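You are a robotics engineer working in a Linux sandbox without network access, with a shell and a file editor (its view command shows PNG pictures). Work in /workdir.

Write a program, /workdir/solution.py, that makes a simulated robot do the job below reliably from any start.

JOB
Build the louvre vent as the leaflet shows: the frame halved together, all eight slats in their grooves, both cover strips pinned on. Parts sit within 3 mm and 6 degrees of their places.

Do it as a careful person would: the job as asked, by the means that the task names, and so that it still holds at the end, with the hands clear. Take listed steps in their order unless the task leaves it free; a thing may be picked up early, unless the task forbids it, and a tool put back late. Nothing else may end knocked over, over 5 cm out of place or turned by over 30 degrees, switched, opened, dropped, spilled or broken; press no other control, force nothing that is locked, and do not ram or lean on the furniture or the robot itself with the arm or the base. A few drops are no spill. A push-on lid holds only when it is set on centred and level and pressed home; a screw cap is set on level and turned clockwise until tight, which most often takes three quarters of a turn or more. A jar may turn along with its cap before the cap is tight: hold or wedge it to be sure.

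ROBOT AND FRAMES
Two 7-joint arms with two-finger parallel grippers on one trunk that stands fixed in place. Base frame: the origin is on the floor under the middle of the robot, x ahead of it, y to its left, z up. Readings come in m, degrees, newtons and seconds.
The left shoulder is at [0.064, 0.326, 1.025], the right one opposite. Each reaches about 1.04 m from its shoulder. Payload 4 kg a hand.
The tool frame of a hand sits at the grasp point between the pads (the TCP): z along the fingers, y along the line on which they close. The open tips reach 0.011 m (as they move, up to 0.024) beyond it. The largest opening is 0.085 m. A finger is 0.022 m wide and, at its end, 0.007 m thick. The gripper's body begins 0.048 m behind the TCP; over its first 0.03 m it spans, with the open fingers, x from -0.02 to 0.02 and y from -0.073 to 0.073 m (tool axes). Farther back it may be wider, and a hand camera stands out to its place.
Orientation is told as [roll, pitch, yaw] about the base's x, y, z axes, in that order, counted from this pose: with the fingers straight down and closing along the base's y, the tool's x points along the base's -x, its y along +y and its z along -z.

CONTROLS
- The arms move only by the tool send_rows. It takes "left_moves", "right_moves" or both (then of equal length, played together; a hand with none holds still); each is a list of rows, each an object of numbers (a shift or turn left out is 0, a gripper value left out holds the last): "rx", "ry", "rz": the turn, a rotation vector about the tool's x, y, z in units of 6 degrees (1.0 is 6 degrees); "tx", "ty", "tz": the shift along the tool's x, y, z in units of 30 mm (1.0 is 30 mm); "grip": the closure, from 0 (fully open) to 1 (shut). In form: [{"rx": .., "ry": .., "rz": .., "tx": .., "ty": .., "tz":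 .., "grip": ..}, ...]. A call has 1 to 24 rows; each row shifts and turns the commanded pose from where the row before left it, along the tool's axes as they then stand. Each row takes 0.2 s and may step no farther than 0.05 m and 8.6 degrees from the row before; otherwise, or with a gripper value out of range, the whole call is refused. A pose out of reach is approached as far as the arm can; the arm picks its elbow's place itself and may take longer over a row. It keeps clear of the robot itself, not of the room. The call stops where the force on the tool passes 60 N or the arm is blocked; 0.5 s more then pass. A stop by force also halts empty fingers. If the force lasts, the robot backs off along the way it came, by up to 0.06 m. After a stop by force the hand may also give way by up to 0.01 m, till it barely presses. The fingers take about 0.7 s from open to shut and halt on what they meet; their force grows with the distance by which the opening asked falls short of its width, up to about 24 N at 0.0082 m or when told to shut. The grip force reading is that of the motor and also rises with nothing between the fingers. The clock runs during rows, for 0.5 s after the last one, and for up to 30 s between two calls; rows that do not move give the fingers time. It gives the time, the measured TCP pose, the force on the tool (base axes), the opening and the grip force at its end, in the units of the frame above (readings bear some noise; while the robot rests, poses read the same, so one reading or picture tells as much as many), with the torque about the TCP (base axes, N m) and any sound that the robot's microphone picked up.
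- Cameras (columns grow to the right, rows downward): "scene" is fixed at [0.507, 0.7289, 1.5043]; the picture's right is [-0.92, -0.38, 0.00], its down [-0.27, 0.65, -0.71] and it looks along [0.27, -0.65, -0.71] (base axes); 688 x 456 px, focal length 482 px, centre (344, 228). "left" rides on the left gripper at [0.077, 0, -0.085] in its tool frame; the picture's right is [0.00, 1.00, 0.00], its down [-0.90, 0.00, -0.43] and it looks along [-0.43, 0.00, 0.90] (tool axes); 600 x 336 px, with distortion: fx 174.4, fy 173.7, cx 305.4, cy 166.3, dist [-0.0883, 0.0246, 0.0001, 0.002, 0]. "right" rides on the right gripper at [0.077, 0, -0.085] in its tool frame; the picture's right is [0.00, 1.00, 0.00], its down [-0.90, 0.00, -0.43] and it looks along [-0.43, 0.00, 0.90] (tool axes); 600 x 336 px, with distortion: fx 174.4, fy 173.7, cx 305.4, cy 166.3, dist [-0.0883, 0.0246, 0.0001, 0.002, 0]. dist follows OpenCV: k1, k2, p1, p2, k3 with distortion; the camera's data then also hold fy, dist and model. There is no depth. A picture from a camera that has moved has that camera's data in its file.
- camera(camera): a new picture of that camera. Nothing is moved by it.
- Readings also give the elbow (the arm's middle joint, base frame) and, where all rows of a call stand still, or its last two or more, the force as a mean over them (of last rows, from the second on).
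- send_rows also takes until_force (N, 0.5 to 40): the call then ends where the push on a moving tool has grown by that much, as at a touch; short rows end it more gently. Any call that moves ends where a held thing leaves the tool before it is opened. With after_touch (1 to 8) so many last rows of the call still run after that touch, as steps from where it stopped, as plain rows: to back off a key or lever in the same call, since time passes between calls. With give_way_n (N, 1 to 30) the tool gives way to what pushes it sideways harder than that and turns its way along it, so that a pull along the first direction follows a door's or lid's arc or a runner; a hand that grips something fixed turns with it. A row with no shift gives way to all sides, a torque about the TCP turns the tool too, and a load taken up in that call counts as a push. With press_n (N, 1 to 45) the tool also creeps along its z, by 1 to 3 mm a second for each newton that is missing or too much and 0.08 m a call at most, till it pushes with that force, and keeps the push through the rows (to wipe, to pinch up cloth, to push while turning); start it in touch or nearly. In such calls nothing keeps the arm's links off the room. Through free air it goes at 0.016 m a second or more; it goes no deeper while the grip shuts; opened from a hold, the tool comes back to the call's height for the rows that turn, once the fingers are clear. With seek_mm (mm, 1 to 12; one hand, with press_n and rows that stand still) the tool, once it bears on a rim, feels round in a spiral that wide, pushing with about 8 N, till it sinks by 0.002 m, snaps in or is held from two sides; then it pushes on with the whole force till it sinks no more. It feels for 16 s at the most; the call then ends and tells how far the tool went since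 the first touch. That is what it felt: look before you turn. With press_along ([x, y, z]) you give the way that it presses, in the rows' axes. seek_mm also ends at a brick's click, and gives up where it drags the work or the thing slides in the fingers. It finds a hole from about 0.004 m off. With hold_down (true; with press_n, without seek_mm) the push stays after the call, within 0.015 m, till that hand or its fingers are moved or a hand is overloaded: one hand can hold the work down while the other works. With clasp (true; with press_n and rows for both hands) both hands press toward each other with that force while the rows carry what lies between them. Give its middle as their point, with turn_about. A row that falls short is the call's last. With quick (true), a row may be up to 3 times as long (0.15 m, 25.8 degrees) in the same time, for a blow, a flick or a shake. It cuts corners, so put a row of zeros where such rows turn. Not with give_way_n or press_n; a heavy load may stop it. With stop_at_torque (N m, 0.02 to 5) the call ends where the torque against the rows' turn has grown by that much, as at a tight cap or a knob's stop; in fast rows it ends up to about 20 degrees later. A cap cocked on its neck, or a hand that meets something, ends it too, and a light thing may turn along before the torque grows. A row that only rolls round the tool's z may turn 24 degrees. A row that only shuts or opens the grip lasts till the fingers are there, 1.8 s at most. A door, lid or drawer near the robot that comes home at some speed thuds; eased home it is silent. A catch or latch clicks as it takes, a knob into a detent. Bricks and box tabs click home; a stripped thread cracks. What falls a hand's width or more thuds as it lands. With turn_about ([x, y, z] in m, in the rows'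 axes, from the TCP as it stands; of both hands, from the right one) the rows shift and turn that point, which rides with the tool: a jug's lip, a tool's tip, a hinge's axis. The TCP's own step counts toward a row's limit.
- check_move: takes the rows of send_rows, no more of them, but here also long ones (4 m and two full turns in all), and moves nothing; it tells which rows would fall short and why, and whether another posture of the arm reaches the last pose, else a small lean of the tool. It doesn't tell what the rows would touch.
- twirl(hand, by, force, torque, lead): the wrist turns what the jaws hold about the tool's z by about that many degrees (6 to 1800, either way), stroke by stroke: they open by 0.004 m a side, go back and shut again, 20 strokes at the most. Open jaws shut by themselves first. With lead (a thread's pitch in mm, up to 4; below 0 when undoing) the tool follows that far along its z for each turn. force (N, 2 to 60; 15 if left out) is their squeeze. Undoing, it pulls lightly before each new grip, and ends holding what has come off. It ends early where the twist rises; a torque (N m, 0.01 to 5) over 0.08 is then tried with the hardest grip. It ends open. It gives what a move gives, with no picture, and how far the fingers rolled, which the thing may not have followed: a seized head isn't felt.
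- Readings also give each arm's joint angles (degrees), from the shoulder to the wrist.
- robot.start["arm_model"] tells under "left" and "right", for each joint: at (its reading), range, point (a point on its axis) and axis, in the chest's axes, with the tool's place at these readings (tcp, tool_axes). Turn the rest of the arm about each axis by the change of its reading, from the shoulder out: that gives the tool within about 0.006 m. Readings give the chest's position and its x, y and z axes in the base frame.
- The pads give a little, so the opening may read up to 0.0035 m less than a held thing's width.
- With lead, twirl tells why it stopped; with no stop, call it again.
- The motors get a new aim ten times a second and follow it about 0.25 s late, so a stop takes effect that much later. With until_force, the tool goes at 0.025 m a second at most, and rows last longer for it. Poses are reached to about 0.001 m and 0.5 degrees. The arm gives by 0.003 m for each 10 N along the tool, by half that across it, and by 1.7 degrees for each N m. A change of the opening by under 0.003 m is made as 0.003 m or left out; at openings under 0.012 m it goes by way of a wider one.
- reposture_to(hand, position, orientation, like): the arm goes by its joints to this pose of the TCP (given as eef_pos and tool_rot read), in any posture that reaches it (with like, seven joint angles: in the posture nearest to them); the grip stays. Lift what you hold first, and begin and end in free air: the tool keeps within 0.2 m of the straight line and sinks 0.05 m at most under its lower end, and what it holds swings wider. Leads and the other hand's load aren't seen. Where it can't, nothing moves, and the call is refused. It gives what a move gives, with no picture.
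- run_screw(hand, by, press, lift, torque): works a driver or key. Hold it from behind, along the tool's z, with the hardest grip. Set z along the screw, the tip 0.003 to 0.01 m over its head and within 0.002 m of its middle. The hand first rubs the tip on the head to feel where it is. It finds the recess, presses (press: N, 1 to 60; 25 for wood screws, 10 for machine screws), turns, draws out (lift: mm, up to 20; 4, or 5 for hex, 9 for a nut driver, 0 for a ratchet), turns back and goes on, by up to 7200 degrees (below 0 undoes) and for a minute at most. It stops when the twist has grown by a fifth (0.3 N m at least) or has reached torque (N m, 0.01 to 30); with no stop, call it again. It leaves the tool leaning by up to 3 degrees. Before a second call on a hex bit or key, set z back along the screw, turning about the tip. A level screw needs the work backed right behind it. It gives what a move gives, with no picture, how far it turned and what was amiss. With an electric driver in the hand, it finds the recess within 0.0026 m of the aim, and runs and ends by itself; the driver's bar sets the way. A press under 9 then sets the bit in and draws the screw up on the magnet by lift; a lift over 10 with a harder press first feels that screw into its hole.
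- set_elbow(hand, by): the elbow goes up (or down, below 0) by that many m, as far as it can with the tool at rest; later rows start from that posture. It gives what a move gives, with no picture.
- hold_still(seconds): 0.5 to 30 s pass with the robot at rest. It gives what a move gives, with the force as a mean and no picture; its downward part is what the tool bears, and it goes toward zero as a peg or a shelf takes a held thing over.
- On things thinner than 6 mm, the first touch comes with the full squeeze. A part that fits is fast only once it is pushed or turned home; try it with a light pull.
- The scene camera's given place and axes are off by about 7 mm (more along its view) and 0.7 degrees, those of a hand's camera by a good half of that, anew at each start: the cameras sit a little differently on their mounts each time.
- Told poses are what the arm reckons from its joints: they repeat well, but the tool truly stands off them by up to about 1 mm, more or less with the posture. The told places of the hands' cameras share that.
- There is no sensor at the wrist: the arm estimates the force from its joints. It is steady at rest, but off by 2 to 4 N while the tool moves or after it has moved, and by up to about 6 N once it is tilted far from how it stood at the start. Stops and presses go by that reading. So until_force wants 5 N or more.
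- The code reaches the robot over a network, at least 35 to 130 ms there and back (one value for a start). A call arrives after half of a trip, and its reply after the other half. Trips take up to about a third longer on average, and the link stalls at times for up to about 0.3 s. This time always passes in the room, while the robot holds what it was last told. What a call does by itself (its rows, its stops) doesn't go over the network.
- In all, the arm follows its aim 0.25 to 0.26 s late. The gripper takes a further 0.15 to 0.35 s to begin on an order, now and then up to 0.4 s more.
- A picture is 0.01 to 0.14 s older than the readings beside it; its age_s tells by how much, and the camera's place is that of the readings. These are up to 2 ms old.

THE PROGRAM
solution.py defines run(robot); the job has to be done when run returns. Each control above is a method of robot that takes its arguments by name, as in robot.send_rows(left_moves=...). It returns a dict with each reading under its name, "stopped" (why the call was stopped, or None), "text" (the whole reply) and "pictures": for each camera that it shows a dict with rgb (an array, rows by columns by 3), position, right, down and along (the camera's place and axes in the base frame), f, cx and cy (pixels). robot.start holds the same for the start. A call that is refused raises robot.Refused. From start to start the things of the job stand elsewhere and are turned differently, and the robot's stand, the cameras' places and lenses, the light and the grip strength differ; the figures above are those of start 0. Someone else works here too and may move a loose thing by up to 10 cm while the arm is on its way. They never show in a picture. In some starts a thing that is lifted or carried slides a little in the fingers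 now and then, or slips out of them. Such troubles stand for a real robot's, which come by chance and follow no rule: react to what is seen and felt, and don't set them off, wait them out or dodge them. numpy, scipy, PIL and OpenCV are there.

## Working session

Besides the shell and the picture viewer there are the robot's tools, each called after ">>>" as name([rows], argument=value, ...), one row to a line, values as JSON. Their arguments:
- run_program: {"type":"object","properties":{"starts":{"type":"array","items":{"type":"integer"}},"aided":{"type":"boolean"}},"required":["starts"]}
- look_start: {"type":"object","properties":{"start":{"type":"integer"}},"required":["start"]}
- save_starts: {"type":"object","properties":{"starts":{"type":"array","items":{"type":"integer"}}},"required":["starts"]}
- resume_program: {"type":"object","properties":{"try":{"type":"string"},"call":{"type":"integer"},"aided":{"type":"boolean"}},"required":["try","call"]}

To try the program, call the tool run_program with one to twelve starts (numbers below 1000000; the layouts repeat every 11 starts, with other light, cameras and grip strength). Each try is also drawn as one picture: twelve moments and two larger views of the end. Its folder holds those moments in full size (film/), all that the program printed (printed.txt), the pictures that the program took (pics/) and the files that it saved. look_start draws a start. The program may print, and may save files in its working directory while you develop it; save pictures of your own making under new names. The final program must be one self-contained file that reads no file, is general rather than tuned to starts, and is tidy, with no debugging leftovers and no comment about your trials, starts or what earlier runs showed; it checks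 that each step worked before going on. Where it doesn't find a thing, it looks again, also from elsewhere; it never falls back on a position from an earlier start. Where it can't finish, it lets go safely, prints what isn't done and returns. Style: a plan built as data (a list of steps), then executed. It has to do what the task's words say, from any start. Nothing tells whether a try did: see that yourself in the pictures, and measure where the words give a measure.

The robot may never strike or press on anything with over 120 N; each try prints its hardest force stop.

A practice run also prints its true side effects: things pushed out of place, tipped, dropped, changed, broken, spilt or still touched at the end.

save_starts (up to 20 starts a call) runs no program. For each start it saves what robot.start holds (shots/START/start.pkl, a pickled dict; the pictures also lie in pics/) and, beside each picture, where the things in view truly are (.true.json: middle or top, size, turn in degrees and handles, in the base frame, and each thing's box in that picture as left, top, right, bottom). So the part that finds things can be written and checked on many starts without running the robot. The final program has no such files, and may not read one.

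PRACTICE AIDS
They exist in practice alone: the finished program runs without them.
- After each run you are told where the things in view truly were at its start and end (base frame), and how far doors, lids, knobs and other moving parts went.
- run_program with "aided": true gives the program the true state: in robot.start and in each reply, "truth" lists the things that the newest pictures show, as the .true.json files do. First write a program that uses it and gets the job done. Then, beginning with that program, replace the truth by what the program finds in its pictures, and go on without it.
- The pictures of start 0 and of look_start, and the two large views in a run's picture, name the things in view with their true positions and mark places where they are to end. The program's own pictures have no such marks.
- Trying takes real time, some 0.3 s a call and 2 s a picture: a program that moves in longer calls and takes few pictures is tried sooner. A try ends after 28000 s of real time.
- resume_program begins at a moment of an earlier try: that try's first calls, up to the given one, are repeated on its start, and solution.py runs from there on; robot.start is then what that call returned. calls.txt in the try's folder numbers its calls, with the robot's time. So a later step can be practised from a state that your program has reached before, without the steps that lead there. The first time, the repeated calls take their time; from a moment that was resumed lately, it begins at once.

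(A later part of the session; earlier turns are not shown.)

```bash
cd /workdir && ls && wc -l src/*.py dev/*.py && cat src/a_geom.py src/b_parts.py
```

```text
build.sh
dev
fits.py
mont.py
pics
runs
shots
solution.py
src
start0
v
   63 src/a_geom.py
   97 src/b_parts.py
  246 src/d_vision.py
   99 src/e_hand.py
  307 src/f_job.py
   19 dev/data.py
    5 dev/exp1.py
   11 dev/exp2.py
    6 dev/exp3.py
    6 dev/exp4.py
   15 dev/exp5.py
   22 dev/exp6.py
   17 dev/exp_survey.py
    9 dev/held.py
   60 dev/hooks.py
   18 dev/kin.py
   11 dev/lay.py
   24 dev/lib.py
   21 dev/logbot.py
   11 dev/m1.py
  120 dev/m2.py
   25 dev/meas.py
   19 dev/replay.py
   25 dev/simple.py
    8 dev/t1.py
   11 dev/t2.py
   28 dev/t3.py
   10 dev/t4.py
   20 dev/t5.py
    7 dev/t6.py
   11 dev/t7.py
    6 dev/t8.py
   13 dev/t9.py
 1370 total
"""Builds the louvre vent: halved frame, eight slats, two cover strips, four pins.

Lengths are in mm and angles in degrees. Poses are 4x4 matrices. In the vent's own axes X runs from
the near side to the far side, Y along the sides to the left and Z up.
"""
import itertools

import cv2
import numpy as np
from scipy.spatial.transform import Rotation


# ---------------------------------------------------------------- poses

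def shift(x=0.0, y=0.0, z=0.0):
    pose = np.eye(4)
    pose[:3, 3] = x, y, z
    return pose


def turn(axis, degrees):
    pose = np.eye(4)
    pose[:3, :3] = Rotation.from_euler(axis, degrees, degrees=True).as_matrix()
    return pose


def twist(vector):
    """The pose of a shift (mm) and a rotation vector (degrees)."""
    pose = shift(*vector[:3])
    pose[:3, :3] = Rotation.from_rotvec(vector[3:], degrees=True).as_matrix()
    return pose


def untwist(pose):
    return np.r_[pose[:3, 3], Rotation.from_matrix(pose[:3, :3]).as_rotvec(degrees=True)]


def blend(start, end, share):
    pose = start @ twist(share * untwist(inv(start) @ end) * [0, 0, 0, 1, 1, 1])
    pose[:3, 3] += share * (end - start)[:3, 3]
    return pose


def carry(pose, points):
    return np.asarray(points, float) @ pose[:3, :3].T + pose[:3, 3]


def heading(pose):
    return np.degrees(np.arctan2(pose[1, 0], pose[0, 0]))


inv = np.linalg.inv
norm = np.linalg.norm
DOWN = np.diag([-1.0, 1.0, -1.0, 1.0])


def stance(yaw=0.0, lean=0.0, roll=0.0):
    """A tool orientation; a lean about the closing axis lowers the camera's side of the hand."""
    return turn('z', yaw) @ turn('x', roll) @ turn('y', -lean) @ DOWN


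class Trouble(Exception):
    """A step did not work as planned."""


# ---------------------------------------------------------------- parts

HEIGHT = 44.0                   # of the frame
JOINT_X, JOINT_Y = 80.0, 140.0  # the four halving joints and pin holes
NOTCH = 20.6
SLANT = 35.0
SLAT_PITCH = 29.0
SLAT_ROW = SLAT_PITCH * (np.arange(8) - 3.5)
PIN_ROW = 38.0 * (np.arange(4) - 1.5)
MOUTH = -13.87                  # Y from a seated slat's middle to the middle of its groove's mouth
RED, YELLOW = np.array([1.0, -0.6, 0.0]), np.array([0.0, 1.0, -0.3])  # channel mixes that show each wood


def line(start, end, inward=(0, 0, 0), spacing=4.0):
    """Samples of an edge as rows of point, tangent and, on a top face, the way into that face."""
    start, way = np.array(start, float), np.subtract(end, start)
    count = max(2, round(norm(way) / spacing))
    margin = min(2.5 / norm(way), 0.38)
    return [[start + share * way, way / norm(way), inward] for share in np.linspace(margin, 1 - margin, count)]


def outline(corners, z):
    """The rim of a top face whose corners are given anticlockwise."""
    samples = []
    for (x0, y0), (x1, y1) in zip(corners, corners[1:] + corners[:1]):
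        length = np.hypot(x1 - x0, y1 - y0)
        samples += line((x0, y0, z), (x1, y1, z), ((y0 - y1) / length, (x1 - x0) / length, 0), min(6, length / 8 + 1.5))
    return samples


def rectangle(x, y0, y1):
    return [(-x, y0), (x, y0), (x, y1), (-x, y1)]


def butts(x, y, height):
    """The upright and the bottom edges of a bar's two end faces."""
    return [sample for end in (-x, x) for sample in line((end, -y, 0), (end, y, 0), spacing=y / 4)
            + line((end, -y, 0), (end, -y, height)) + line((end, y, 0), (end, y, height))]


def hole(x, y, z, radius):
    angles = np.arange(12) * np.pi / 6
    return [[(x + radius * c, y + radius * s, z), (-s, c, 0), (c, s, 0)] for c, s in zip(np.cos(angles), np.sin(angles))]


class Shape:
    """What a part looks like; its origin is in the middle of its underside."""

    def __init__(self, size, colour, edges, boxes=None, in_hand=()):
        self.size, self.colour, self.edges = np.array(size, float), colour, np.reshape(edges, (-1, 3, 3))
        self.held_edges = np.reshape([*edges, *in_hand], (-1, 3, 3))
        half = self.size / 2
        self.boxes = np.array(boxes or [[half * (-1, -1, 0), half * (1, 1, 2)]], float)


def side_shape(inner):
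    """A side whose grooves open towards inner * X."""
    a, b = JOINT_Y - NOTCH / 2, JOINT_Y + NOTCH / 2
    mouth = 4.3 / np.cos(np.radians(SLANT))
    grooves = [corner for y in SLAT_ROW + MOUTH
               for corner in ((10, y - mouth), (3, y - mouth), (3, y + mouth), (10, y + mouth))]
    top = [(inner * x, y) for x, y in [(-10, -a), (10, -a)] + grooves + [(10, a), (-10, a)]][::inner]
    edges = outline(top, HEIGHT) + outline(rectangle(10, b, 164), HEIGHT) + outline(rectangle(10, -164, -b), HEIGHT)
    boxes = [[(-10, y0, 0), (10, y1, z)] for y0, y1, z in ((-164, 164, 22), (-a, a, 44), (b, 164, 44), (-164, -b, 44))]
    return Shape((20, 328, HEIGHT), RED, edges, boxes)


def end_shape():
    a, b = JOINT_X - NOTCH / 2, JOINT_X + NOTCH / 2
    edges = outline(rectangle(104, -10, 10), HEIGHT) + hole(JOINT_X, 0, HEIGHT, 4.2) + hole(-JOINT_X, 0, HEIGHT, 4.2)
    boxes = [[(x0, -10, z), (x1, 10, 44)] for x0, x1, z in ((-104, 104, 22), (-a, a, 0), (b, 104, 0), (-104, -b, 0))]
    return Shape((208, 20, HEIGHT), RED, edges, boxes, butts(104, 10, HEIGHT))


FAR_SIDE, NEAR_SIDE, END = side_shape(-1), side_shape(1), end_shape()
STRIP = Shape((26, 328, 12), YELLOW,
              outline(rectangle(13, -164, 164), 12) + hole(0, JOINT_Y, 12, 4.3) + hole(0, -JOINT_Y, 12, 4.3))
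SLAT = Shape((152, 8, 42), YELLOW, outline(rectangle(76, -4, 4), 42), in_hand=butts(76, 4, 42))
BLOCK = Shape((48, 152, 20), YELLOW, outline(rectangle(24, -76, 76), 20))
PIN = Shape((16, 16, 38), YELLOW, [], [[(-7, -7, 24), (7, 7, 38)], [(-4, -4, 0), (4, 4, 24)]])
FRAME = Shape((208, 328, HEIGHT), RED, [])


class Part:
    def __init__(self, name, shape, pose=None):
        self.name, self.shape, self.pose = name, shape, pose
        self.base = None  # the part that it moves with


def clearance(shape, pose, other):
    """The gap on the table between a shape at a pose and another part; below zero where they overlap."""
    grid = [np.linspace(-size / 2, size / 2, int(size / 10) + 2) for size in shape.size[:2]]
    points = carry(inv(other.pose) @ pose, list(itertools.product(*grid, [0])))
    outside = abs(points[:, :2]) - other.shape.size[:2] / 2
    return (norm(np.maximum(outside, 0), axis=1) + np.minimum(outside.max(1), 0)).min()
```

```bash
cd /workdir && cat src/d_vision.py
```

```text
# ---------------------------------------------------------------- seeing

def finger_reach(width):
    """How far the finger tips stand beyond the tool's origin at an opening."""
    return 57.15 * np.sqrt(1 - (width / 114.3 - 0.103) ** 2) - 32.85


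def gripper_outline(width):
    """The gripper as convex pieces, each a list of corners in the tool's axes."""
    pad, tip = width / 2, finger_reach(width)
    pieces = [(11, [(pad, tip), (pad + 7, tip), (pad + 7, tip - 38), (pad, tip - 38)]),
              (7, [(pad, tip - 7), (pad + 14, tip - 7), (pad + 14, tip - 50), (pad, tip - 50)]),
              (19, [(pad + 1, tip - 41), (pad + 14, tip - 41), (20, -80), (6, -80)]),
              (14, [(pad + 8, tip - 43), (pad + 30, tip - 43), (72, -88), (20, -88)]),
              (19, [(0, -54), (22, -60), (45, -85), (0, -90)])]
    return [[(x, side * y, z) for x in (-half, half) for y, z in corners] for half, corners in pieces for side in (-1, 1)]


class View:
    """A picture from a hand's camera."""

    def __init__(self, hand, picture):
        self.hand, self.tool, self.lens = hand, hand.pose, picture
        self.image = cv2.GaussianBlur(picture['rgb'].astype(np.float32), (0, 0), 0.6)
        self.told = shift(*hand.pose[:3, 3])
        self.told[:3, :3] = camera_axes(picture)
        self.warp = np.eye(4)  # from the table's coordinates to those that the arm reckons in here
        self.free = np.full(self.image.shape[:2], 255, np.uint8)
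        for piece in gripper_outline(hand.width):
            points = [np.add(a, b) / 2 for a, b in itertools.combinations_with_replacement(piece, 2)]
            pixels = self.project(carry(inv(self.camera) @ self.tool, points))
            cv2.fillConvexPoly(self.free, cv2.convexHull(pixels.astype(np.int32)), 0)
        self.free = cv2.erode(self.free, np.ones((2 * hand.margin + 1,) * 2, np.uint8))
        self.free = cv2.erode(self.free, np.ones((7, 7), np.uint8), borderValue=0)

    @property
    def camera(self):
        return self.told @ self.hand.eye

    def project(self, points):
        k1, k2, p1, p2, k3 = self.lens['dist']
        depth = np.maximum(points[..., 2], 0.35 * norm(points, axis=-1))
        x, y = points[..., 0] / depth, points[..., 1] / depth
        r = x * x + y * y
        scale = 1 + r * (k1 + r * (k2 + r * k3))
        return np.stack([self.lens['f'] * (x * scale + 2 * p1 * x * y + p2 * (r + 2 * x * x)) + self.lens['cx'],
                         self.lens['fy'] * (y * scale + p1 * (r + 2 * y * y) + 2 * p2 * x * y) + self.lens['cy']], -1)

    def shows(self, pixels):
        return sample(self.free, pixels) == 255


def camera_axes(picture):
    return Rotation.from_matrix(np.array([picture['right'], picture['down'], picture['along']]).T).as_matrix()


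def sample(image, pixels):
    grid = np.atleast_2d(pixels[..., 0]).astype(np.float32), np.atleast_2d(pixels[..., 1]).astype(np.float32)
    return cv2.remap(image, *grid, cv2.INTER_LINEAR).reshape(pixels.shape[:-1] + image.shape[2:])


def placed(view, part):
    """The part's pose as the view's arm reckons it."""
    return part.pose if part is view.hand.load else view.warp @ part.pose


def hidden(view, points, parts):
    """Which of the points lie behind one of the parts."""
    covered = np.zeros(len(points), bool)
    for part in parts:
        into = inv(placed(view, part))
        start = carry(into, points)
        way = carry(into, view.camera[:3, 3]) - start + 1e-9
        for low, high in part.shape.boxes:
            a, b = (low + 0.5 - start) / way, (high - 0.5 - start) / way
            covered |= np.maximum(np.minimum(a, b).max(1), 0) < np.minimum(np.maximum(a, b).min(1), 1)
    return covered


class Match:
    """The edges of a part that a view should show, and where the picture has them."""

    def __init__(self, view, part, parts, reach):
        self.view, self.part = view, part
        edges = part.shape.held_edges if part is view.hand.load else part.shape.edges
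        pose = placed(view, part)
        to_camera = inv(view.camera) @ pose
        points = carry(to_camera, edges[:, 0])
        keep = view.shows(view.project(points)) & (norm(points, axis=1) < 420)
        keep[keep] = ~hidden(view, carry(pose, edges[keep, 0]), parts)
        self.edges, points = edges[keep], points[keep]
        if not keep.any():
            return
        pixels = view.project(points)
        along, inward = (view.project(points + 0.1 * self.edges[:, k] @ to_camera[:3, :3].T) - pixels for k in (1, 2))
        along /= norm(along, axis=1, keepdims=True)
        normal = along[:, ::-1] * (1, -1)
        self.normal = normal * np.where((normal * inward).sum(1) < 0, -1, 1)[:, None]
        self.signed = self.edges[:, 2].any(1)
        steps = np.arange(-reach - 1.5, reach + 1.51, 0.5)
        spots = pixels[:, None] + steps[:, None] * self.normal[:, None]
        profile = np.mean([sample(view.image, spots + k * along[:, None]) for k in (-0.8, 0, 0.8)], 0)
        slope = profile[:, 4:] - profile[:, :-4]
        slope = np.where(self.signed[:, None], slope @ part.shape.colour, 0.6 * norm(slope, axis=2))
        steps, rows = steps[2:-2], np.arange(len(pixels))
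        peaks = (slope[:, 1:-1] >= slope[:, :-2]) & (slope[:, 1:-1] > slope[:, 2:])
        best = (peaks * slope[:, 1:-1] / (1 + (steps[1:-1] / reach) ** 2)).argmax(1)
        before, top, after = (slope[rows, best + k] for k in range(3))
        offset = steps[best + 1] + 0.25 * (before - after) / np.minimum(before - 2 * top + after, -1e-6)
        self.weight = peaks[rows, best] * np.clip(top / 10 - 0.5, 0, 1) * view.shows(spots[rows, best + 3])
        self.seen = pixels + np.clip(offset, -reach, reach)[:, None] * self.normal

    def misfit(self):
        """Pixel errors, the points in the camera's axes and how the errors grow as the points move."""
        points = carry(inv(self.view.camera) @ placed(self.view, self.part), self.edges[:, 0])
        error = lambda moved: ((self.view.project(moved) - self.seen) * self.normal).sum(1)
        errors = error(points)
        return errors, points, np.stack([error(points + 0.01 * step) - errors for step in np.eye(3)], 1) / 0.01


# How freely a pose may change in a fit: along X, Y and Z and about them.
UNKNOWN = (30, 30, 0.01, 0.01, 0.01, 10)
STANDING = (3, 3, 0.01, 0.01, 0.01, 1.5)
STILL = (0.1, 0.1, 0.01, 0.01, 0.01, 0.03)
RACKING = (0.01, 1.5, 0.01, 0.01, 0.01, 0.01)
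WARP = (0.4, 0.4, 0.4, 0.1, 0.1, 0.1)
EYE = (5, 5, 5, 0.7, 0.7, 0.7)


def move_with_riders(base, pose, parts):
    for part in parts:
        if part.base is base:
            part.pose = pose @ inv(base.pose) @ part.pose
    base.pose = pose


def fit(views, loose, parts, reaches=(6, 4, 2.5, 2), calibrate=False):
    """Moves parts, views and, if asked, the cameras' mounts until the parts' edges lie on those in the pictures.

    loose maps each part to be fitted to its freedom; parts are all that may hide something.
    Returns for each loose part the share of its edges found, lengthwise and crosswise, and their counts.
    """
    hands = list({view.hand: None for view in views}) if calibrate else []
    slots = {thing: slice(6 * i, 6 * i + 6) for i, thing in enumerate([*loose, *views, *hands])}
    spread = np.r_[np.ravel([*loose.values()] + [WARP] * len(views) + [EYE] * len(hands)), 0.3]
    total = np.zeros(len(spread))  # the last entry is how far bright faces bloom, in pixels
    for reach in reaches:
        matches = [Match(view, part, parts, reach) for view in views for part in loose if len(part.shape.edges)]
        matches = [match for match in matches if len(match.edges)]
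        blocks, errors, weights = [np.zeros((0, len(spread)))], [[]], [[]]
        for match in matches:
            view, part = match.view, match.part
            error, points, gradient = match.misfit()
            block = np.zeros((len(error), len(spread)))
            movers = [(thing, placed(view, thing), 1) for thing in (part, part.base) if thing in loose]
            movers += [(view.hand, view.camera, -1)] * calibrate
            movers += [(view, view.camera, 1)] * (part is not view.hand.load)
            for thing, frame, sign in movers:
                into = inv(frame) @ view.camera
                pull = sign * gradient @ into[:3, :3].T
                block[:, slots[thing]] = np.c_[pull, np.radians(np.cross(carry(into, points), pull))]
            block[:, -1] = -1.0 * match.signed
            blocks.append(block)
            errors.append(error + block[:, -1] * total[-1])
            weights.append(match.weight)
        jacobian, errors, weights = np.vstack(blocks), np.concatenate(errors), np.concatenate(weights)
        step = np.zeros(len(spread))
        for scale in reach * np.geomspace(0.6, 0.2, 8):
            trust = jacobian.T * weights / (1 + ((errors + jacobian @ step) / scale) ** 2) / max(0.5, scale) ** 2
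            step = -np.linalg.solve(trust @ jacobian + np.diag(spread ** -2.0), trust @ errors + total / spread ** 2)
        total += step
        for part in loose:
            move_with_riders(part, part.pose @ twist(step[slots[part]]), parts)
        for view in views:
            view.warp = view.camera @ twist(step[slots[view]]) @ inv(view.camera) @ view.warp
        for hand in hands:
            hand.eye = hand.eye @ twist(step[slots[hand]])
    tally = {part: np.zeros((2, 2)) for part in loose}
    for match in matches:
        good = (match.weight > 0.3) & (abs(match.misfit()[0]) < 1.0)
        lengthwise = abs(match.edges[:, 1, match.part.shape.size.argmax()]) > 0.75
        tally[match.part] += [[(good & group).sum(), group.sum()] for group in (lengthwise, ~lengthwise)]
    return tally


CELL = 2.0
AREA = (470, 1050, -600, 600)  # the part of the table that is searched: x from, x to, y from, y to


def top_view(views, z):
    """The plane at height z in colours relative to the table's, and which cells of it were seen."""
    x, y = np.meshgrid(np.arange(*AREA[:2], CELL), np.arange(*AREA[2:], CELL), indexing='ij')
    plane = np.stack([x, y, np.full_like(x, z)], -1)
    total, weights = np.zeros((*x.shape, 3)), np.full(x.shape, 1e-12)
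    for view in views:
        points = carry(inv(view.camera), plane)
        pixels = view.project(points)
        steep = (view.camera[2, 3] - z) / norm(points, axis=-1)
        weight = view.shows(pixels) * (steep > 0.45) * steep ** 8
        colours = sample(view.image, pixels)
        table = (weight > 0) & (x > 530) & (x < 830) & (abs(y) < 520)
        if table.any():
            total += weight[..., None] * colours / np.median(colours[table], 0)
            weights += weight
    return (total / weights[..., None]).astype(np.float32), (weights > 1e-9).astype(np.float32)


def find_bars(views, shape, z, row=(0,), headings=range(-45, 46, 3)):
    """Poses at which the shape's top, or a row of them side by side, shows at height z, the likeliest first."""
    colours, seen = top_view(views, z)
    soft = cv2.blur(colours, (3, 3))
    tinted = (soft[..., 0] > 1.09 * soft[..., 1]) == (shape.colour is RED)
    layers = (colours @ shape.colour / shape.colour.sum()).astype(np.float32), seen, tinted.astype(np.float32)
    long = shape.size[:2].argmax()
    length, half = shape.size[long], shape.size[1 - long] / 2 / CELL
    spots = np.arange(-(length // 2 // CELL) - 12, length // 2 // CELL + 13) * CELL
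    solid = np.any([(low[long] < spots) & (spots < high[long]) for low, high in shape.boxes if high[2] == shape.size[2]], 0)
    side = int(np.hypot(*seen.shape))
    along = lambda image, kernel: cv2.filter2D(image, -1, (kernel / kernel.sum())[:, None], borderType=cv2.BORDER_CONSTANT)
    best, best_heading = np.zeros(seen.shape, np.float32), np.zeros(seen.shape)
    for angle in headings:
        warp = cv2.getRotationMatrix2D((seen.shape[1] / 2, seen.shape[0] / 2), -angle - 90 * long, 1)
        warp[:, 2] += (side - seen.shape[1]) / 2, (side - seen.shape[0]) / 2
        image, known, tint = (cv2.blur(cv2.warpAffine(layer, warp, (side, side)), (3, 3)) for layer in layers)
        inner, outer = max(round(half - 3), 0), round(half + 3)
        rise = np.minimum(*(np.roll(image, way * inner, 1) - np.roll(image, way * outer, 1) for way in (-1, 1)))
        known = (cv2.blur(known, (2 * outer + 1, 1)) > 0.99).astype(np.float32)
        bar = known * tint * np.tanh(np.maximum(rise, 0) / 0.3)
        score = along(bar, solid) / np.maximum(along(known, solid), 0.85) - 0.4 * along(bar, ~solid)
        score = np.mean([np.roll(score, round(offset / CELL), 1) for offset in row], 0)
        score = cv2.warpAffine(score, warp, seen.shape[::-1], flags=cv2.WARP_INVERSE_MAP | cv2.INTER_LINEAR)
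        best_heading[score > best] = angle
        best = np.maximum(best, score)
    peaks = np.argwhere((best == cv2.dilate(best, np.ones((9, 9)))) & (best > 0.3))
    return [shift(AREA[0] + CELL * i, AREA[2] + CELL * j, z - shape.size[2]) @ turn('z', best_heading[i, j])
            for i, j in sorted(peaks, key=lambda peak: -best[tuple(peak)])]


def table_edge(views, z):
    """The x at which the table begins in front of the robot; the floor and the table's trim are bluer than its top."""
    colours, seen = top_view(views, z)
    band = slice(int((-200 - AREA[2]) / CELL), int((200 - AREA[2]) / CELL))
    off = (colours[:70, band, 2] > 1.2 * colours[:70, band, 0]) | (seen[:70, band] == 0)
    return AREA[0] + CELL * (np.nonzero(np.r_[1, off.mean(1)] > 0.3)[0].max())
```

```bash
cd /workdir && cat src/e_hand.py
```

```text
# ---------------------------------------------------------------- hands

SHOULDER = {'left': (60, 330, 1025), 'right': (60, -330, 1025)}
WRIST = 309.0        # from the tool's origin back to the wrist
REACH = 700.0        # from shoulder to wrist, with some to spare
JITTER = np.diag(np.square([0.33] * 3 + [0.16] * 3))  # of the arm about its commanded pose


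def stretch(name, tool):
    return norm(carry(tool, (0, 0, -WRIST)) - SHOULDER[name])


class Hand:
    """One arm with its gripper and camera. Goals are given in the table's coordinates."""

    def __init__(self, robot, name):
        self.robot, self.name = robot, name
        self.load, self.grip = None, None  # the held part and its pose in the tool's axes
        self.warp, self.margin = np.eye(4), 12
        self.read(robot.start, anchor=True)
        picture = robot.start['pictures'][name]
        self.eye = shift(*(1000 * np.array(picture['position']) - self.pose[:3, 3]) @ camera_axes(picture))

    def read(self, reply, anchor=False):
        value = lambda key: np.array(reply[f'{self.name}_{key}'], float)
        self.pose = shift(*1000 * value('eef_pos')) @ turn('xyz', value('tool_rot')) @ DOWN
        self.width, self.force = 1000 * value('width'), value('contact_force')
        if anchor:
            self.aim, self.doubt = self.pose, JITTER
        if self.load:
            self.load.pose = self.pose @ self.grip

    @property
    def at(self):
        """The commanded pose."""
        return inv(self.warp) @ self.aim

    @property
    def load_at(self):
        """Where the held part is."""
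        return inv(self.warp) @ self.load.pose

    def view(self):
        return View(self, self.robot.camera(camera=self.name)['pictures'][self.name])

    def reposture(self, goal, like):
        angles = Rotation.from_matrix((goal @ DOWN)[:3, :3]).as_euler('xyz', degrees=True)
        self.read(self.robot.reposture_to(hand=self.name, position=(goal[:3, 3] / 1000).tolist(),
                                          orientation=angles.tolist(), like=list(like)), anchor=True)

    def send(self, rows, **options):
        reply = self.robot.send_rows(**{f'{self.name}_moves': rows}, **options)
        self.read(reply, anchor=bool(reply['stopped']))
        if self.load and self.width < self.load.shape.size[:2].min() - 4:
            self.lost, self.load = self.load, None
            raise Trouble(f'the {self.lost.name} slipped out of the fingers: ' + str(reply['stopped']))
        return reply['stopped']

    def fingers(self, opening):
        self.send([{'grip': 1 - opening / 85}])

    def move(self, *goals, opening=None, pace=45.0, contact=False, **options):
        """Goes through the goals at pace mm a row. Returns why the arm stopped early, if it did."""
        poses = [self.aim]
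        for goal in goals:
            start, goal = poses[-1], self.warp @ goal
            way = untwist(inv(start) @ goal)
            count = int(max(norm(way[:3]) / pace, norm(way[3:]) / 8)) + 1
            poses += [blend(start, goal, (index + 1) / count) for index in range(count)]
        rows = [dict(zip(('tx', 'ty', 'tz', 'rx', 'ry', 'rz'), (untwist(inv(a) @ b) / [30, 30, 30, 6, 6, 6]).tolist()))
                for a, b in zip(poses, poses[1:])]
        if opening is not None:
            rows[0]['grip'] = 1 - opening / 85
        for first in range(0, len(rows), 24):
            stopped = self.send(rows[first:first + 24], **options)
            if stopped:
                return stopped
        self.follow(poses[-1], contact)
        return None

    def follow(self, aim, contact):
        """Rows add to a commanded pose that is never told, so it is filtered from the readings in free air."""
        back = inv(aim) @ self.aim
        spread = np.kron(np.eye(2), back[:3, :3])
        spread[:3, 3:] = np.radians(np.cross(back[:3, 3], back[:3, :3].T).T)
        self.aim, self.doubt = aim, spread @ self.doubt @ spread.T + 0.02 * JITTER
        if not contact:
            error = untwist(inv(aim) @ self.pose)
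            if error @ np.linalg.solve(self.doubt + JITTER, error) > 150:
                self.aim, self.doubt = self.pose, JITTER
            else:
                gain = self.doubt @ inv(self.doubt + JITTER)
                self.aim, self.doubt = aim @ twist(gain @ error), self.doubt - gain @ self.doubt

    def bring(self, *poses, **options):
        """Moves the held part through the poses."""
        return self.move(*(pose @ inv(self.grip) for pose in poses), **options)
```

```bash
cd /workdir && cat src/f_job.py
```

```text
# ---------------------------------------------------------------- the job

HOME = {'left': (shift(480, 360, 1020) @ stance(20), (-27, 26, -60, 79, 22, 88, 135)),
        'right': (shift(480, -400, 1020) @ stance(-60), (-15, 18, -25, 90, 8, 75, 115))}
# Where the hands look from: x, y, height over the table, yaw, lean, roll.
SURVEY = {'right': [(660, -130, 210, 0, 12, 0), (700, -250, 140, -20, 30, 15), (690, -380, 200, -90, 0, 12),
                    (720, -260, 130, -170, -25, 0), (690, -70, 160, -90, -20, 15)],
          'left': [(660, 290, 210, 0, 12, 0), (680, 390, 190, 90, 0, -12), (720, 330, 120, 10, 28, -15),
                   (660, 60, 130, -10, 25, 35)]}
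RACK_FLOOR = 7.5
NUDGES = [(0, 0), (1.2, 0), (-1.2, 0), (0, 1.2), (0, -1.2)]


def grasp(shape, x, y, depth, yaw, lean):
    """A tool pose in a part's axes with the finger tips that deep under its top."""
    return shift(x, y, shape.size[2] - depth) @ stance(yaw, lean) @ shift(z=-24)


END_GRASP = grasp(END, -15, 0, 20, 0, 28)
SLAT_GRASP = grasp(SLAT, -20, 0, 12, 0, 28)


STRIP_GRASP = grasp(STRIP, 0, -12, 5.5, -90, -24)
PIN_GRASP = grasp(PIN, 0, 0, 8, 0, 20)
SEAT = shift(z=24.2) @ turn('x', SLANT) @ shift(z=-21)  # of a slat, from the bar that spans the sides at its middle


def slack(grip):
    """The ways, in its own axes, in which a pinched part can slide and turn between the pads."""
    across = abs(grip[1, :3]) > 0.7
    return np.r_[~across, across]


class Job:
    def __init__(self, robot):
        self.robot = robot
        self.left, self.right = Hand(robot, 'left'), Hand(robot, 'right')
        self.table = 740.0  # a first guess; the survey measures it
        self.far, self.near = Part('far side', FAR_SIDE), Part('near side', NEAR_SIDE)
        self.ends = [Part(f'end {i + 1}', END) for i in range(2)]
        self.slats = [Part(f'slat {i + 1}', SLAT) for i in range(8)]
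        self.strips = [Part(f'cover strip {i + 1}', STRIP) for i in range(2)]
        self.pins = [Part(f'pin {i + 1}', PIN) for i in range(4)]
        self.block = Part('pin block', BLOCK)
        self.parts = [self.far, self.near, *self.ends, *self.slats, *self.strips, *self.pins, self.block]
        self.frame = Part('frame', FRAME)  # where the vent is built; once it is halved together, its parts ride on it

    # ------------------------------------------------------------ finding things

    def survey(self):
        """Finds all parts and the true places of the hands' cameras."""
        for hand in (self.right, self.left):
            hand.reposture(*HOME[hand.name])
        views = []
        for hand in (self.right, self.left):
            for x, y, z, *angles in SURVEY[hand.name]:
                hand.move(shift(x, y, self.table + z) @ stance(*angles), opening=0)
                views.append(hand.view())
            self.park(hand)
        boards = [part for part in self.parts if part.shape is not PIN]
        flat = [self.far, self.near, *self.ends, *self.strips]
        for reaches, freedom in (((12, 9, 6, 4, 2.5, 2), (30, 30, 10, 0.01, 0.01, 10)), ((5, 3, 2, 2), UNKNOWN)):
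            for view in views:
                view.warp = np.eye(4)
            self.identify(views)
            tally = fit(views, dict.fromkeys(boards, freedom), self.parts, reaches, calibrate=True)
            self.table = np.mean([part.pose[2, 3] for part in flat])
        for part in boards:
            if not confirmed(tally[part]):
                raise Trouble(f'the {part.name} was not found')
        self.stand_pins()
        self.frame.pose = self.choose_site(table_edge(views, self.table))
        self.left.margin = self.right.margin = 4

    def identify(self, views):
        found = []

        def take(shape, top, count, order, **options):
            poses = []
            for pose in find_bars(views, shape, self.table + top, **options):
                if len(poses) < count and all(clearance(shape, pose, other) > -4 for other in found):
                    poses.append(pose)
                    found.append(Part('', shape, pose))
            if len(poses) < count:
                raise Trouble('not all parts were found')
            return sorted(poses, key=lambda pose: -pose[order, 3])

        self.far.pose, self.near.pose = take(FAR_SIDE, HEIGHT, 2, 0)
        self.ends[0].pose, self.ends[1].pose = take(END, HEIGHT, 2, 1)
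        self.strips[0].pose, self.strips[1].pose = take(STRIP, 12, 2, 1, headings=range(-135, -44, 3))
        rack, = take(SLAT, RACK_FLOOR + 42, 1, 1, row=SLAT_ROW)
        for slat, y in zip(self.slats, SLAT_ROW):
            slat.pose = rack @ shift(y=y)
        self.block.pose, = take(BLOCK, 20, 1, 1)
        self.stand_pins()

    def stand_pins(self):
        for pin, y in zip(self.pins, PIN_ROW):
            pin.pose, pin.base = self.block.pose @ shift(0, y, 10), self.block

    def choose_site(self, edge):
        """A free place for the vent at which both arms reach all that they have to."""
        things = [*self.ends, *self.strips, self.slats[0], self.block]

        def cost(site):
            room = min(clearance(FRAME, site, thing) for thing in things)
            front = carry(site, [(-104, -164, 0), (-104, 164, 0)])[:, 0].min() - edge
            reach = max(stretch('left', site @ shift(y=SLAT_ROW[0]) @ SEAT @ shift(z=55) @ SLAT_GRASP),
                        stretch('right', site @ shift(0, JOINT_Y, 55) @ END_GRASP))
            return reach + 5 * max(0, 25 - room) + 5 * max(0, 10 - front) + 0.5 * abs(heading(site))

        return min((shift(x, y, self.table) @ turn('z', angle) for x in range(620, 711, 10)
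                    for y in range(-40, 51, 10) for angle in range(-21, 4, 3)), key=cost)

    def look(self, hand, loose, reaches=(6, 4, 2.5, 2)):
        """Measures the loose parts and the hand's load in a new picture. Returns those that were not where expected."""
        view, loose = hand.view(), dict(loose)
        if hand.load and hand.load.shape not in (SLAT, PIN):
            loose[hand.load] = np.where(slack(hand.grip), 4, 0.4)
        before = {part: part.pose for part in [*self.parts, self.frame]}
        tally = fit([view], loose, self.parts, reaches)
        missed = [part for part in loose if len(part.shape.edges) and not confirmed(tally[part])]
        self.note(view, loose, before, tally)
        for part in missed:
            part.pose = before[part]
        hand.warp = view.warp
        if hand.load:
            hand.grip = inv(hand.pose) @ hand.load.pose
        return missed

    def span(self, y, inset=0.0):
        """The pose of a bar from the near side to the far side at their own Y."""
        far, near = carry(self.far.pose, (-inset, y, 0)), carry(self.near.pose, (inset, y, 0))
        return shift(*(far + near) / 2) @ turn('z', np.degrees(np.arctan2(*(far - near)[1::-1])))

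    def look_at_frame(self, hand, loose=()):
        return self.look(hand, {self.frame: STANDING, self.near: STILL, self.far: RACKING, **dict(loose)})

    def note(self, *args):
        pass

    # ------------------------------------------------------------ handling things

    def park(self, hand):
        self.travel(hand, HOME[hand.name][0])

    def travel(self, hand, goal, **options):
        """Goes to the goal over everything that stands on the table."""
        raised = lambda pose: shift(z=max(0, self.table + 125 - pose[2, 3])) @ pose
        if hand.move(raised(hand.at), raised(goal), goal, **options):
            raise Trouble(f'the {hand.name} arm was stopped on its way')

    def pick(self, hand, part, hold, opening, tilt=np.eye(4)):
        """Takes the part with the tool at hold, in the part's axes."""
        tool = lambda rise: part.pose @ tilt @ shift(z=rise) @ hold
        self.travel(hand, tool(55), opening=opening)
        if self.look(hand, {self.block if part.shape is PIN else part: STANDING}):
            raise Trouble(f'the {part.name} is not where it was')
        hand.move(tool(30))
        if hand.move(tool(0), until_force=10):
            raise Trouble(f'the fingers met something at the {part.name}')
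        off = untwist(hold @ inv(hand.pose) @ hand.warp @ part.pose @ tilt)
        hand.fingers(0)
        if abs(hand.width - part.shape.size[:2].min() + 1) > 3:
            raise Trouble(f'the {part.name} was not caught')
        hand.load, hand.grip, part.base = part, inv(hold) @ twist(off * slack(inv(hold))), None
        part.pose = hand.pose @ hand.grip

    def release(self, hand, opening):
        part = hand.load
        part.pose, hand.load = hand.load_at, None
        hand.fingers(opening)

    def level(self, pose, z=0.0):
        """The pose set upright at a height over the table."""
        return shift(*pose[:2, 3], self.table + z) @ turn('z', heading(pose))

    # ------------------------------------------------------------ the sides

    def move_side(self, side, goal, beside=()):
        """Carries a side, just clear of the table, to the pose that goal() gives."""
        hand = self.right
        for y, roll in [(-20, 0), (-50, 0)] + [(-60, roll) for roll in range(4, 29, 2)]:
            hold = grasp(side.shape, 0, y, 24 - roll / 4, -90, -24)
            tilt = shift(-10) @ turn('y', -roll) @ shift(10)
            if stretch('right', side.pose @ tilt @ shift(z=55) @ hold) < REACH + 10:
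                break
        self.pick(hand, side, hold, 40 + roll, tilt)
        hand.bring(shift(z=6) @ hand.load_at, pace=10)
        hand.bring(shift(z=6) @ goal(), pace=20)
        self.look(hand, dict.fromkeys(beside, STANDING))
        hand.bring(shift(z=3) @ goal(), pace=10)
        hand.bring(shift(z=-0.7) @ goal(), pace=3, contact=True)
        self.release(hand, 40)
        side.pose = self.level(side.pose)
        hand.move(shift(z=50) @ hand.at)
        self.look(hand, dict.fromkeys([side, *beside], STANDING))

    def lay_far_side(self):
        goal = self.frame.pose @ shift(JOINT_X)
        if min(clearance(FAR_SIDE, blend(self.far.pose, goal, share), self.near) for share in (0, 0.5, 1)) < 45:
            self.move_side(self.near, lambda: self.frame.pose @ shift(-JOINT_X))
        self.move_side(self.far, lambda: goal)

    def lay_near_side(self):
        self.move_side(self.near, lambda: self.far.pose @ shift(-2 * JOINT_X), [self.far])

    # ------------------------------------------------------------ the ends

    def fit_end(self, end, y):
        """The joints have no lead-in, so the end is tilted into the sides' notches and then slid until it drops."""
        hand = self.right
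        self.pick(hand, end, END_GRASP, 30)
        hand.move(shift(z=60) @ hand.at, pace=20)
        joint = lambda: self.level(shift(*self.span(y)[:3, 3]) @ turn('z', heading(self.near.pose)))
        self.travel(hand, joint() @ shift(z=52) @ END_GRASP, pace=30)
        self.look(hand, dict.fromkeys([self.near, self.far], STILL))
        tilted = lambda tilt, across, z: joint() @ shift(-3, across - 10, z) @ turn('x', tilt) @ shift(y=10)
        hand.bring(tilted(15, 3, 48), pace=10)
        hand.bring(tilted(15, 3, 41.4), pace=3)
        if hand.bring(tilted(15, -1, 41.4), tilted(10, -2, 41.4), tilted(5, -3, 41.4), tilted(0, -4, 41),
                      tilted(0, -4, 36), tilted(0, 0.3, 30), tilted(0, 0, 25), pace=2, until_force=10, contact=True):
            raise Trouble(f'the {end.name} does not go into its notches')
        self.release(hand, 30)
        hand.move(shift(z=30) @ hand.at)
        tip = lambda x, z: joint() @ shift(-104 - 9.7 + x, 0, z) @ stance(0, 28) @ shift(z=-24)
        hand.move(tip(-8, 85), opening=0)
        hand.move(tip(-8, 52))
        hand.move(tip(2, 36), pace=1, until_force=10, contact=True)
        hand.move(tip(-8, 40), tip(-8, 85))
        end.pose = joint()
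        top = lambda z: joint() @ shift(0, 0, z + 5.2) @ stance(0, 28) @ shift(z=-24)
        hand.move(top(75))
        hand.move(top(42), pace=4, until_force=12, contact=True)
        self.note_pin(inv(top(44)) @ inv(hand.warp) @ hand.pose)
        self.measure_frame(y / 2)

    def measure_frame(self, y=0):
        hand = self.right
        self.travel(hand, self.span(y) @ shift(z=130) @ stance(-90, -20))
        self.look(hand, dict.fromkeys([self.near, self.far, *self.ends], STANDING), (9, 6, 4, 2.5, 2))

    def close_frame(self):
        self.frame.pose = self.span(0)
        for part in (self.near, self.far, *self.ends):
            part.base = self.frame
        self.park(self.right)

    # ------------------------------------------------------------ the slats

    def fit_slat(self, slat, y):
        hand = self.left
        self.pick(hand, slat, SLAT_GRASP, 16)
        hand.move(shift(z=55) @ hand.at, pace=15)
        seat = lambda x, across, short: self.span(y, 7) @ SEAT @ shift(x, across, short)
        self.travel(hand, seat(0, 1.5, 56) @ SLAT_GRASP, pace=30)
        short = 24 if y == SLAT_ROW[0] else 12
        for x, _ in NUDGES:
            self.look_at_frame(hand)
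            hand.bring(seat(x, 1.5, 51), pace=10)
            stopped = hand.bring(seat(x, 1.5, 45), seat(x, -1, 45), seat(x, -0.8, 38), seat(x, -0.3, short), pace=2, until_force=10, contact=True)
            if not stopped:
                break
            hand.bring(seat(x, 1.5, 56), pace=10)
        else:
            raise Trouble(f'the {slat.name} does not go into its grooves')
        self.release(hand, 12)
        hand.move(seat(0, 0, 50) @ SLAT_GRASP, pace=15)
        slat.pose, slat.base = seat(0, 0, 0), self.frame
        self.look_at_frame(hand, {slat: (1, 0.3, 3, 0.5, 2, 0.3)})

    # ------------------------------------------------------------ the cover strips and their pins

    def fit_strip(self, strip, side):
        hand = self.right
        self.pick(hand, strip, STRIP_GRASP, 40)
        hand.move(shift(z=60) @ hand.at, pace=20)
        self.travel(hand, side.pose @ shift(z=HEIGHT + 10) @ STRIP_GRASP, pace=30)
        self.look_at_frame(hand)
        hand.bring(side.pose @ shift(z=HEIGHT + 3), pace=10)
        hand.bring(side.pose @ shift(z=HEIGHT - 0.7), pace=3, contact=True)
        self.release(hand, 40)
        strip.pose, strip.base = self.level(strip.pose, HEIGHT), self.frame
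        hand.move(shift(z=50) @ hand.at)
        self.look_at_frame(hand, {strip: STANDING})

    def fit_pin(self, pin, strip, y):
        hand = self.left
        self.pick(hand, pin, PIN_GRASP, 26)
        hand.move(shift(z=40) @ hand.at, pace=10)
        spot = lambda z: shift(*carry(strip.pose, (0, y, z))) @ turn('z', -20)
        self.travel(hand, spot(22) @ PIN_GRASP, pace=30)
        self.look_at_frame(hand, {strip: (1, 1, 0.01, 0.01, 0.01, 0.3)})
        hand.bring(spot(15), pace=10)
        hand.bring(spot(-14), pace=2, until_force=20, contact=True)
        self.note_pin(inv(spot(0)) @ hand.load_at)
        self.release(hand, 26)
        pin.base = self.frame
        hand.move(shift(z=40) @ hand.at)


def confirmed(tally):
    """Whether a fit found enough of a part's lengthwise and crosswise edges."""
    (long_found, long_shown), (cross_found, cross_shown) = tally
    return long_found >= max(6, 0.6 * long_shown) and cross_found >= 0.5 * cross_shown
```

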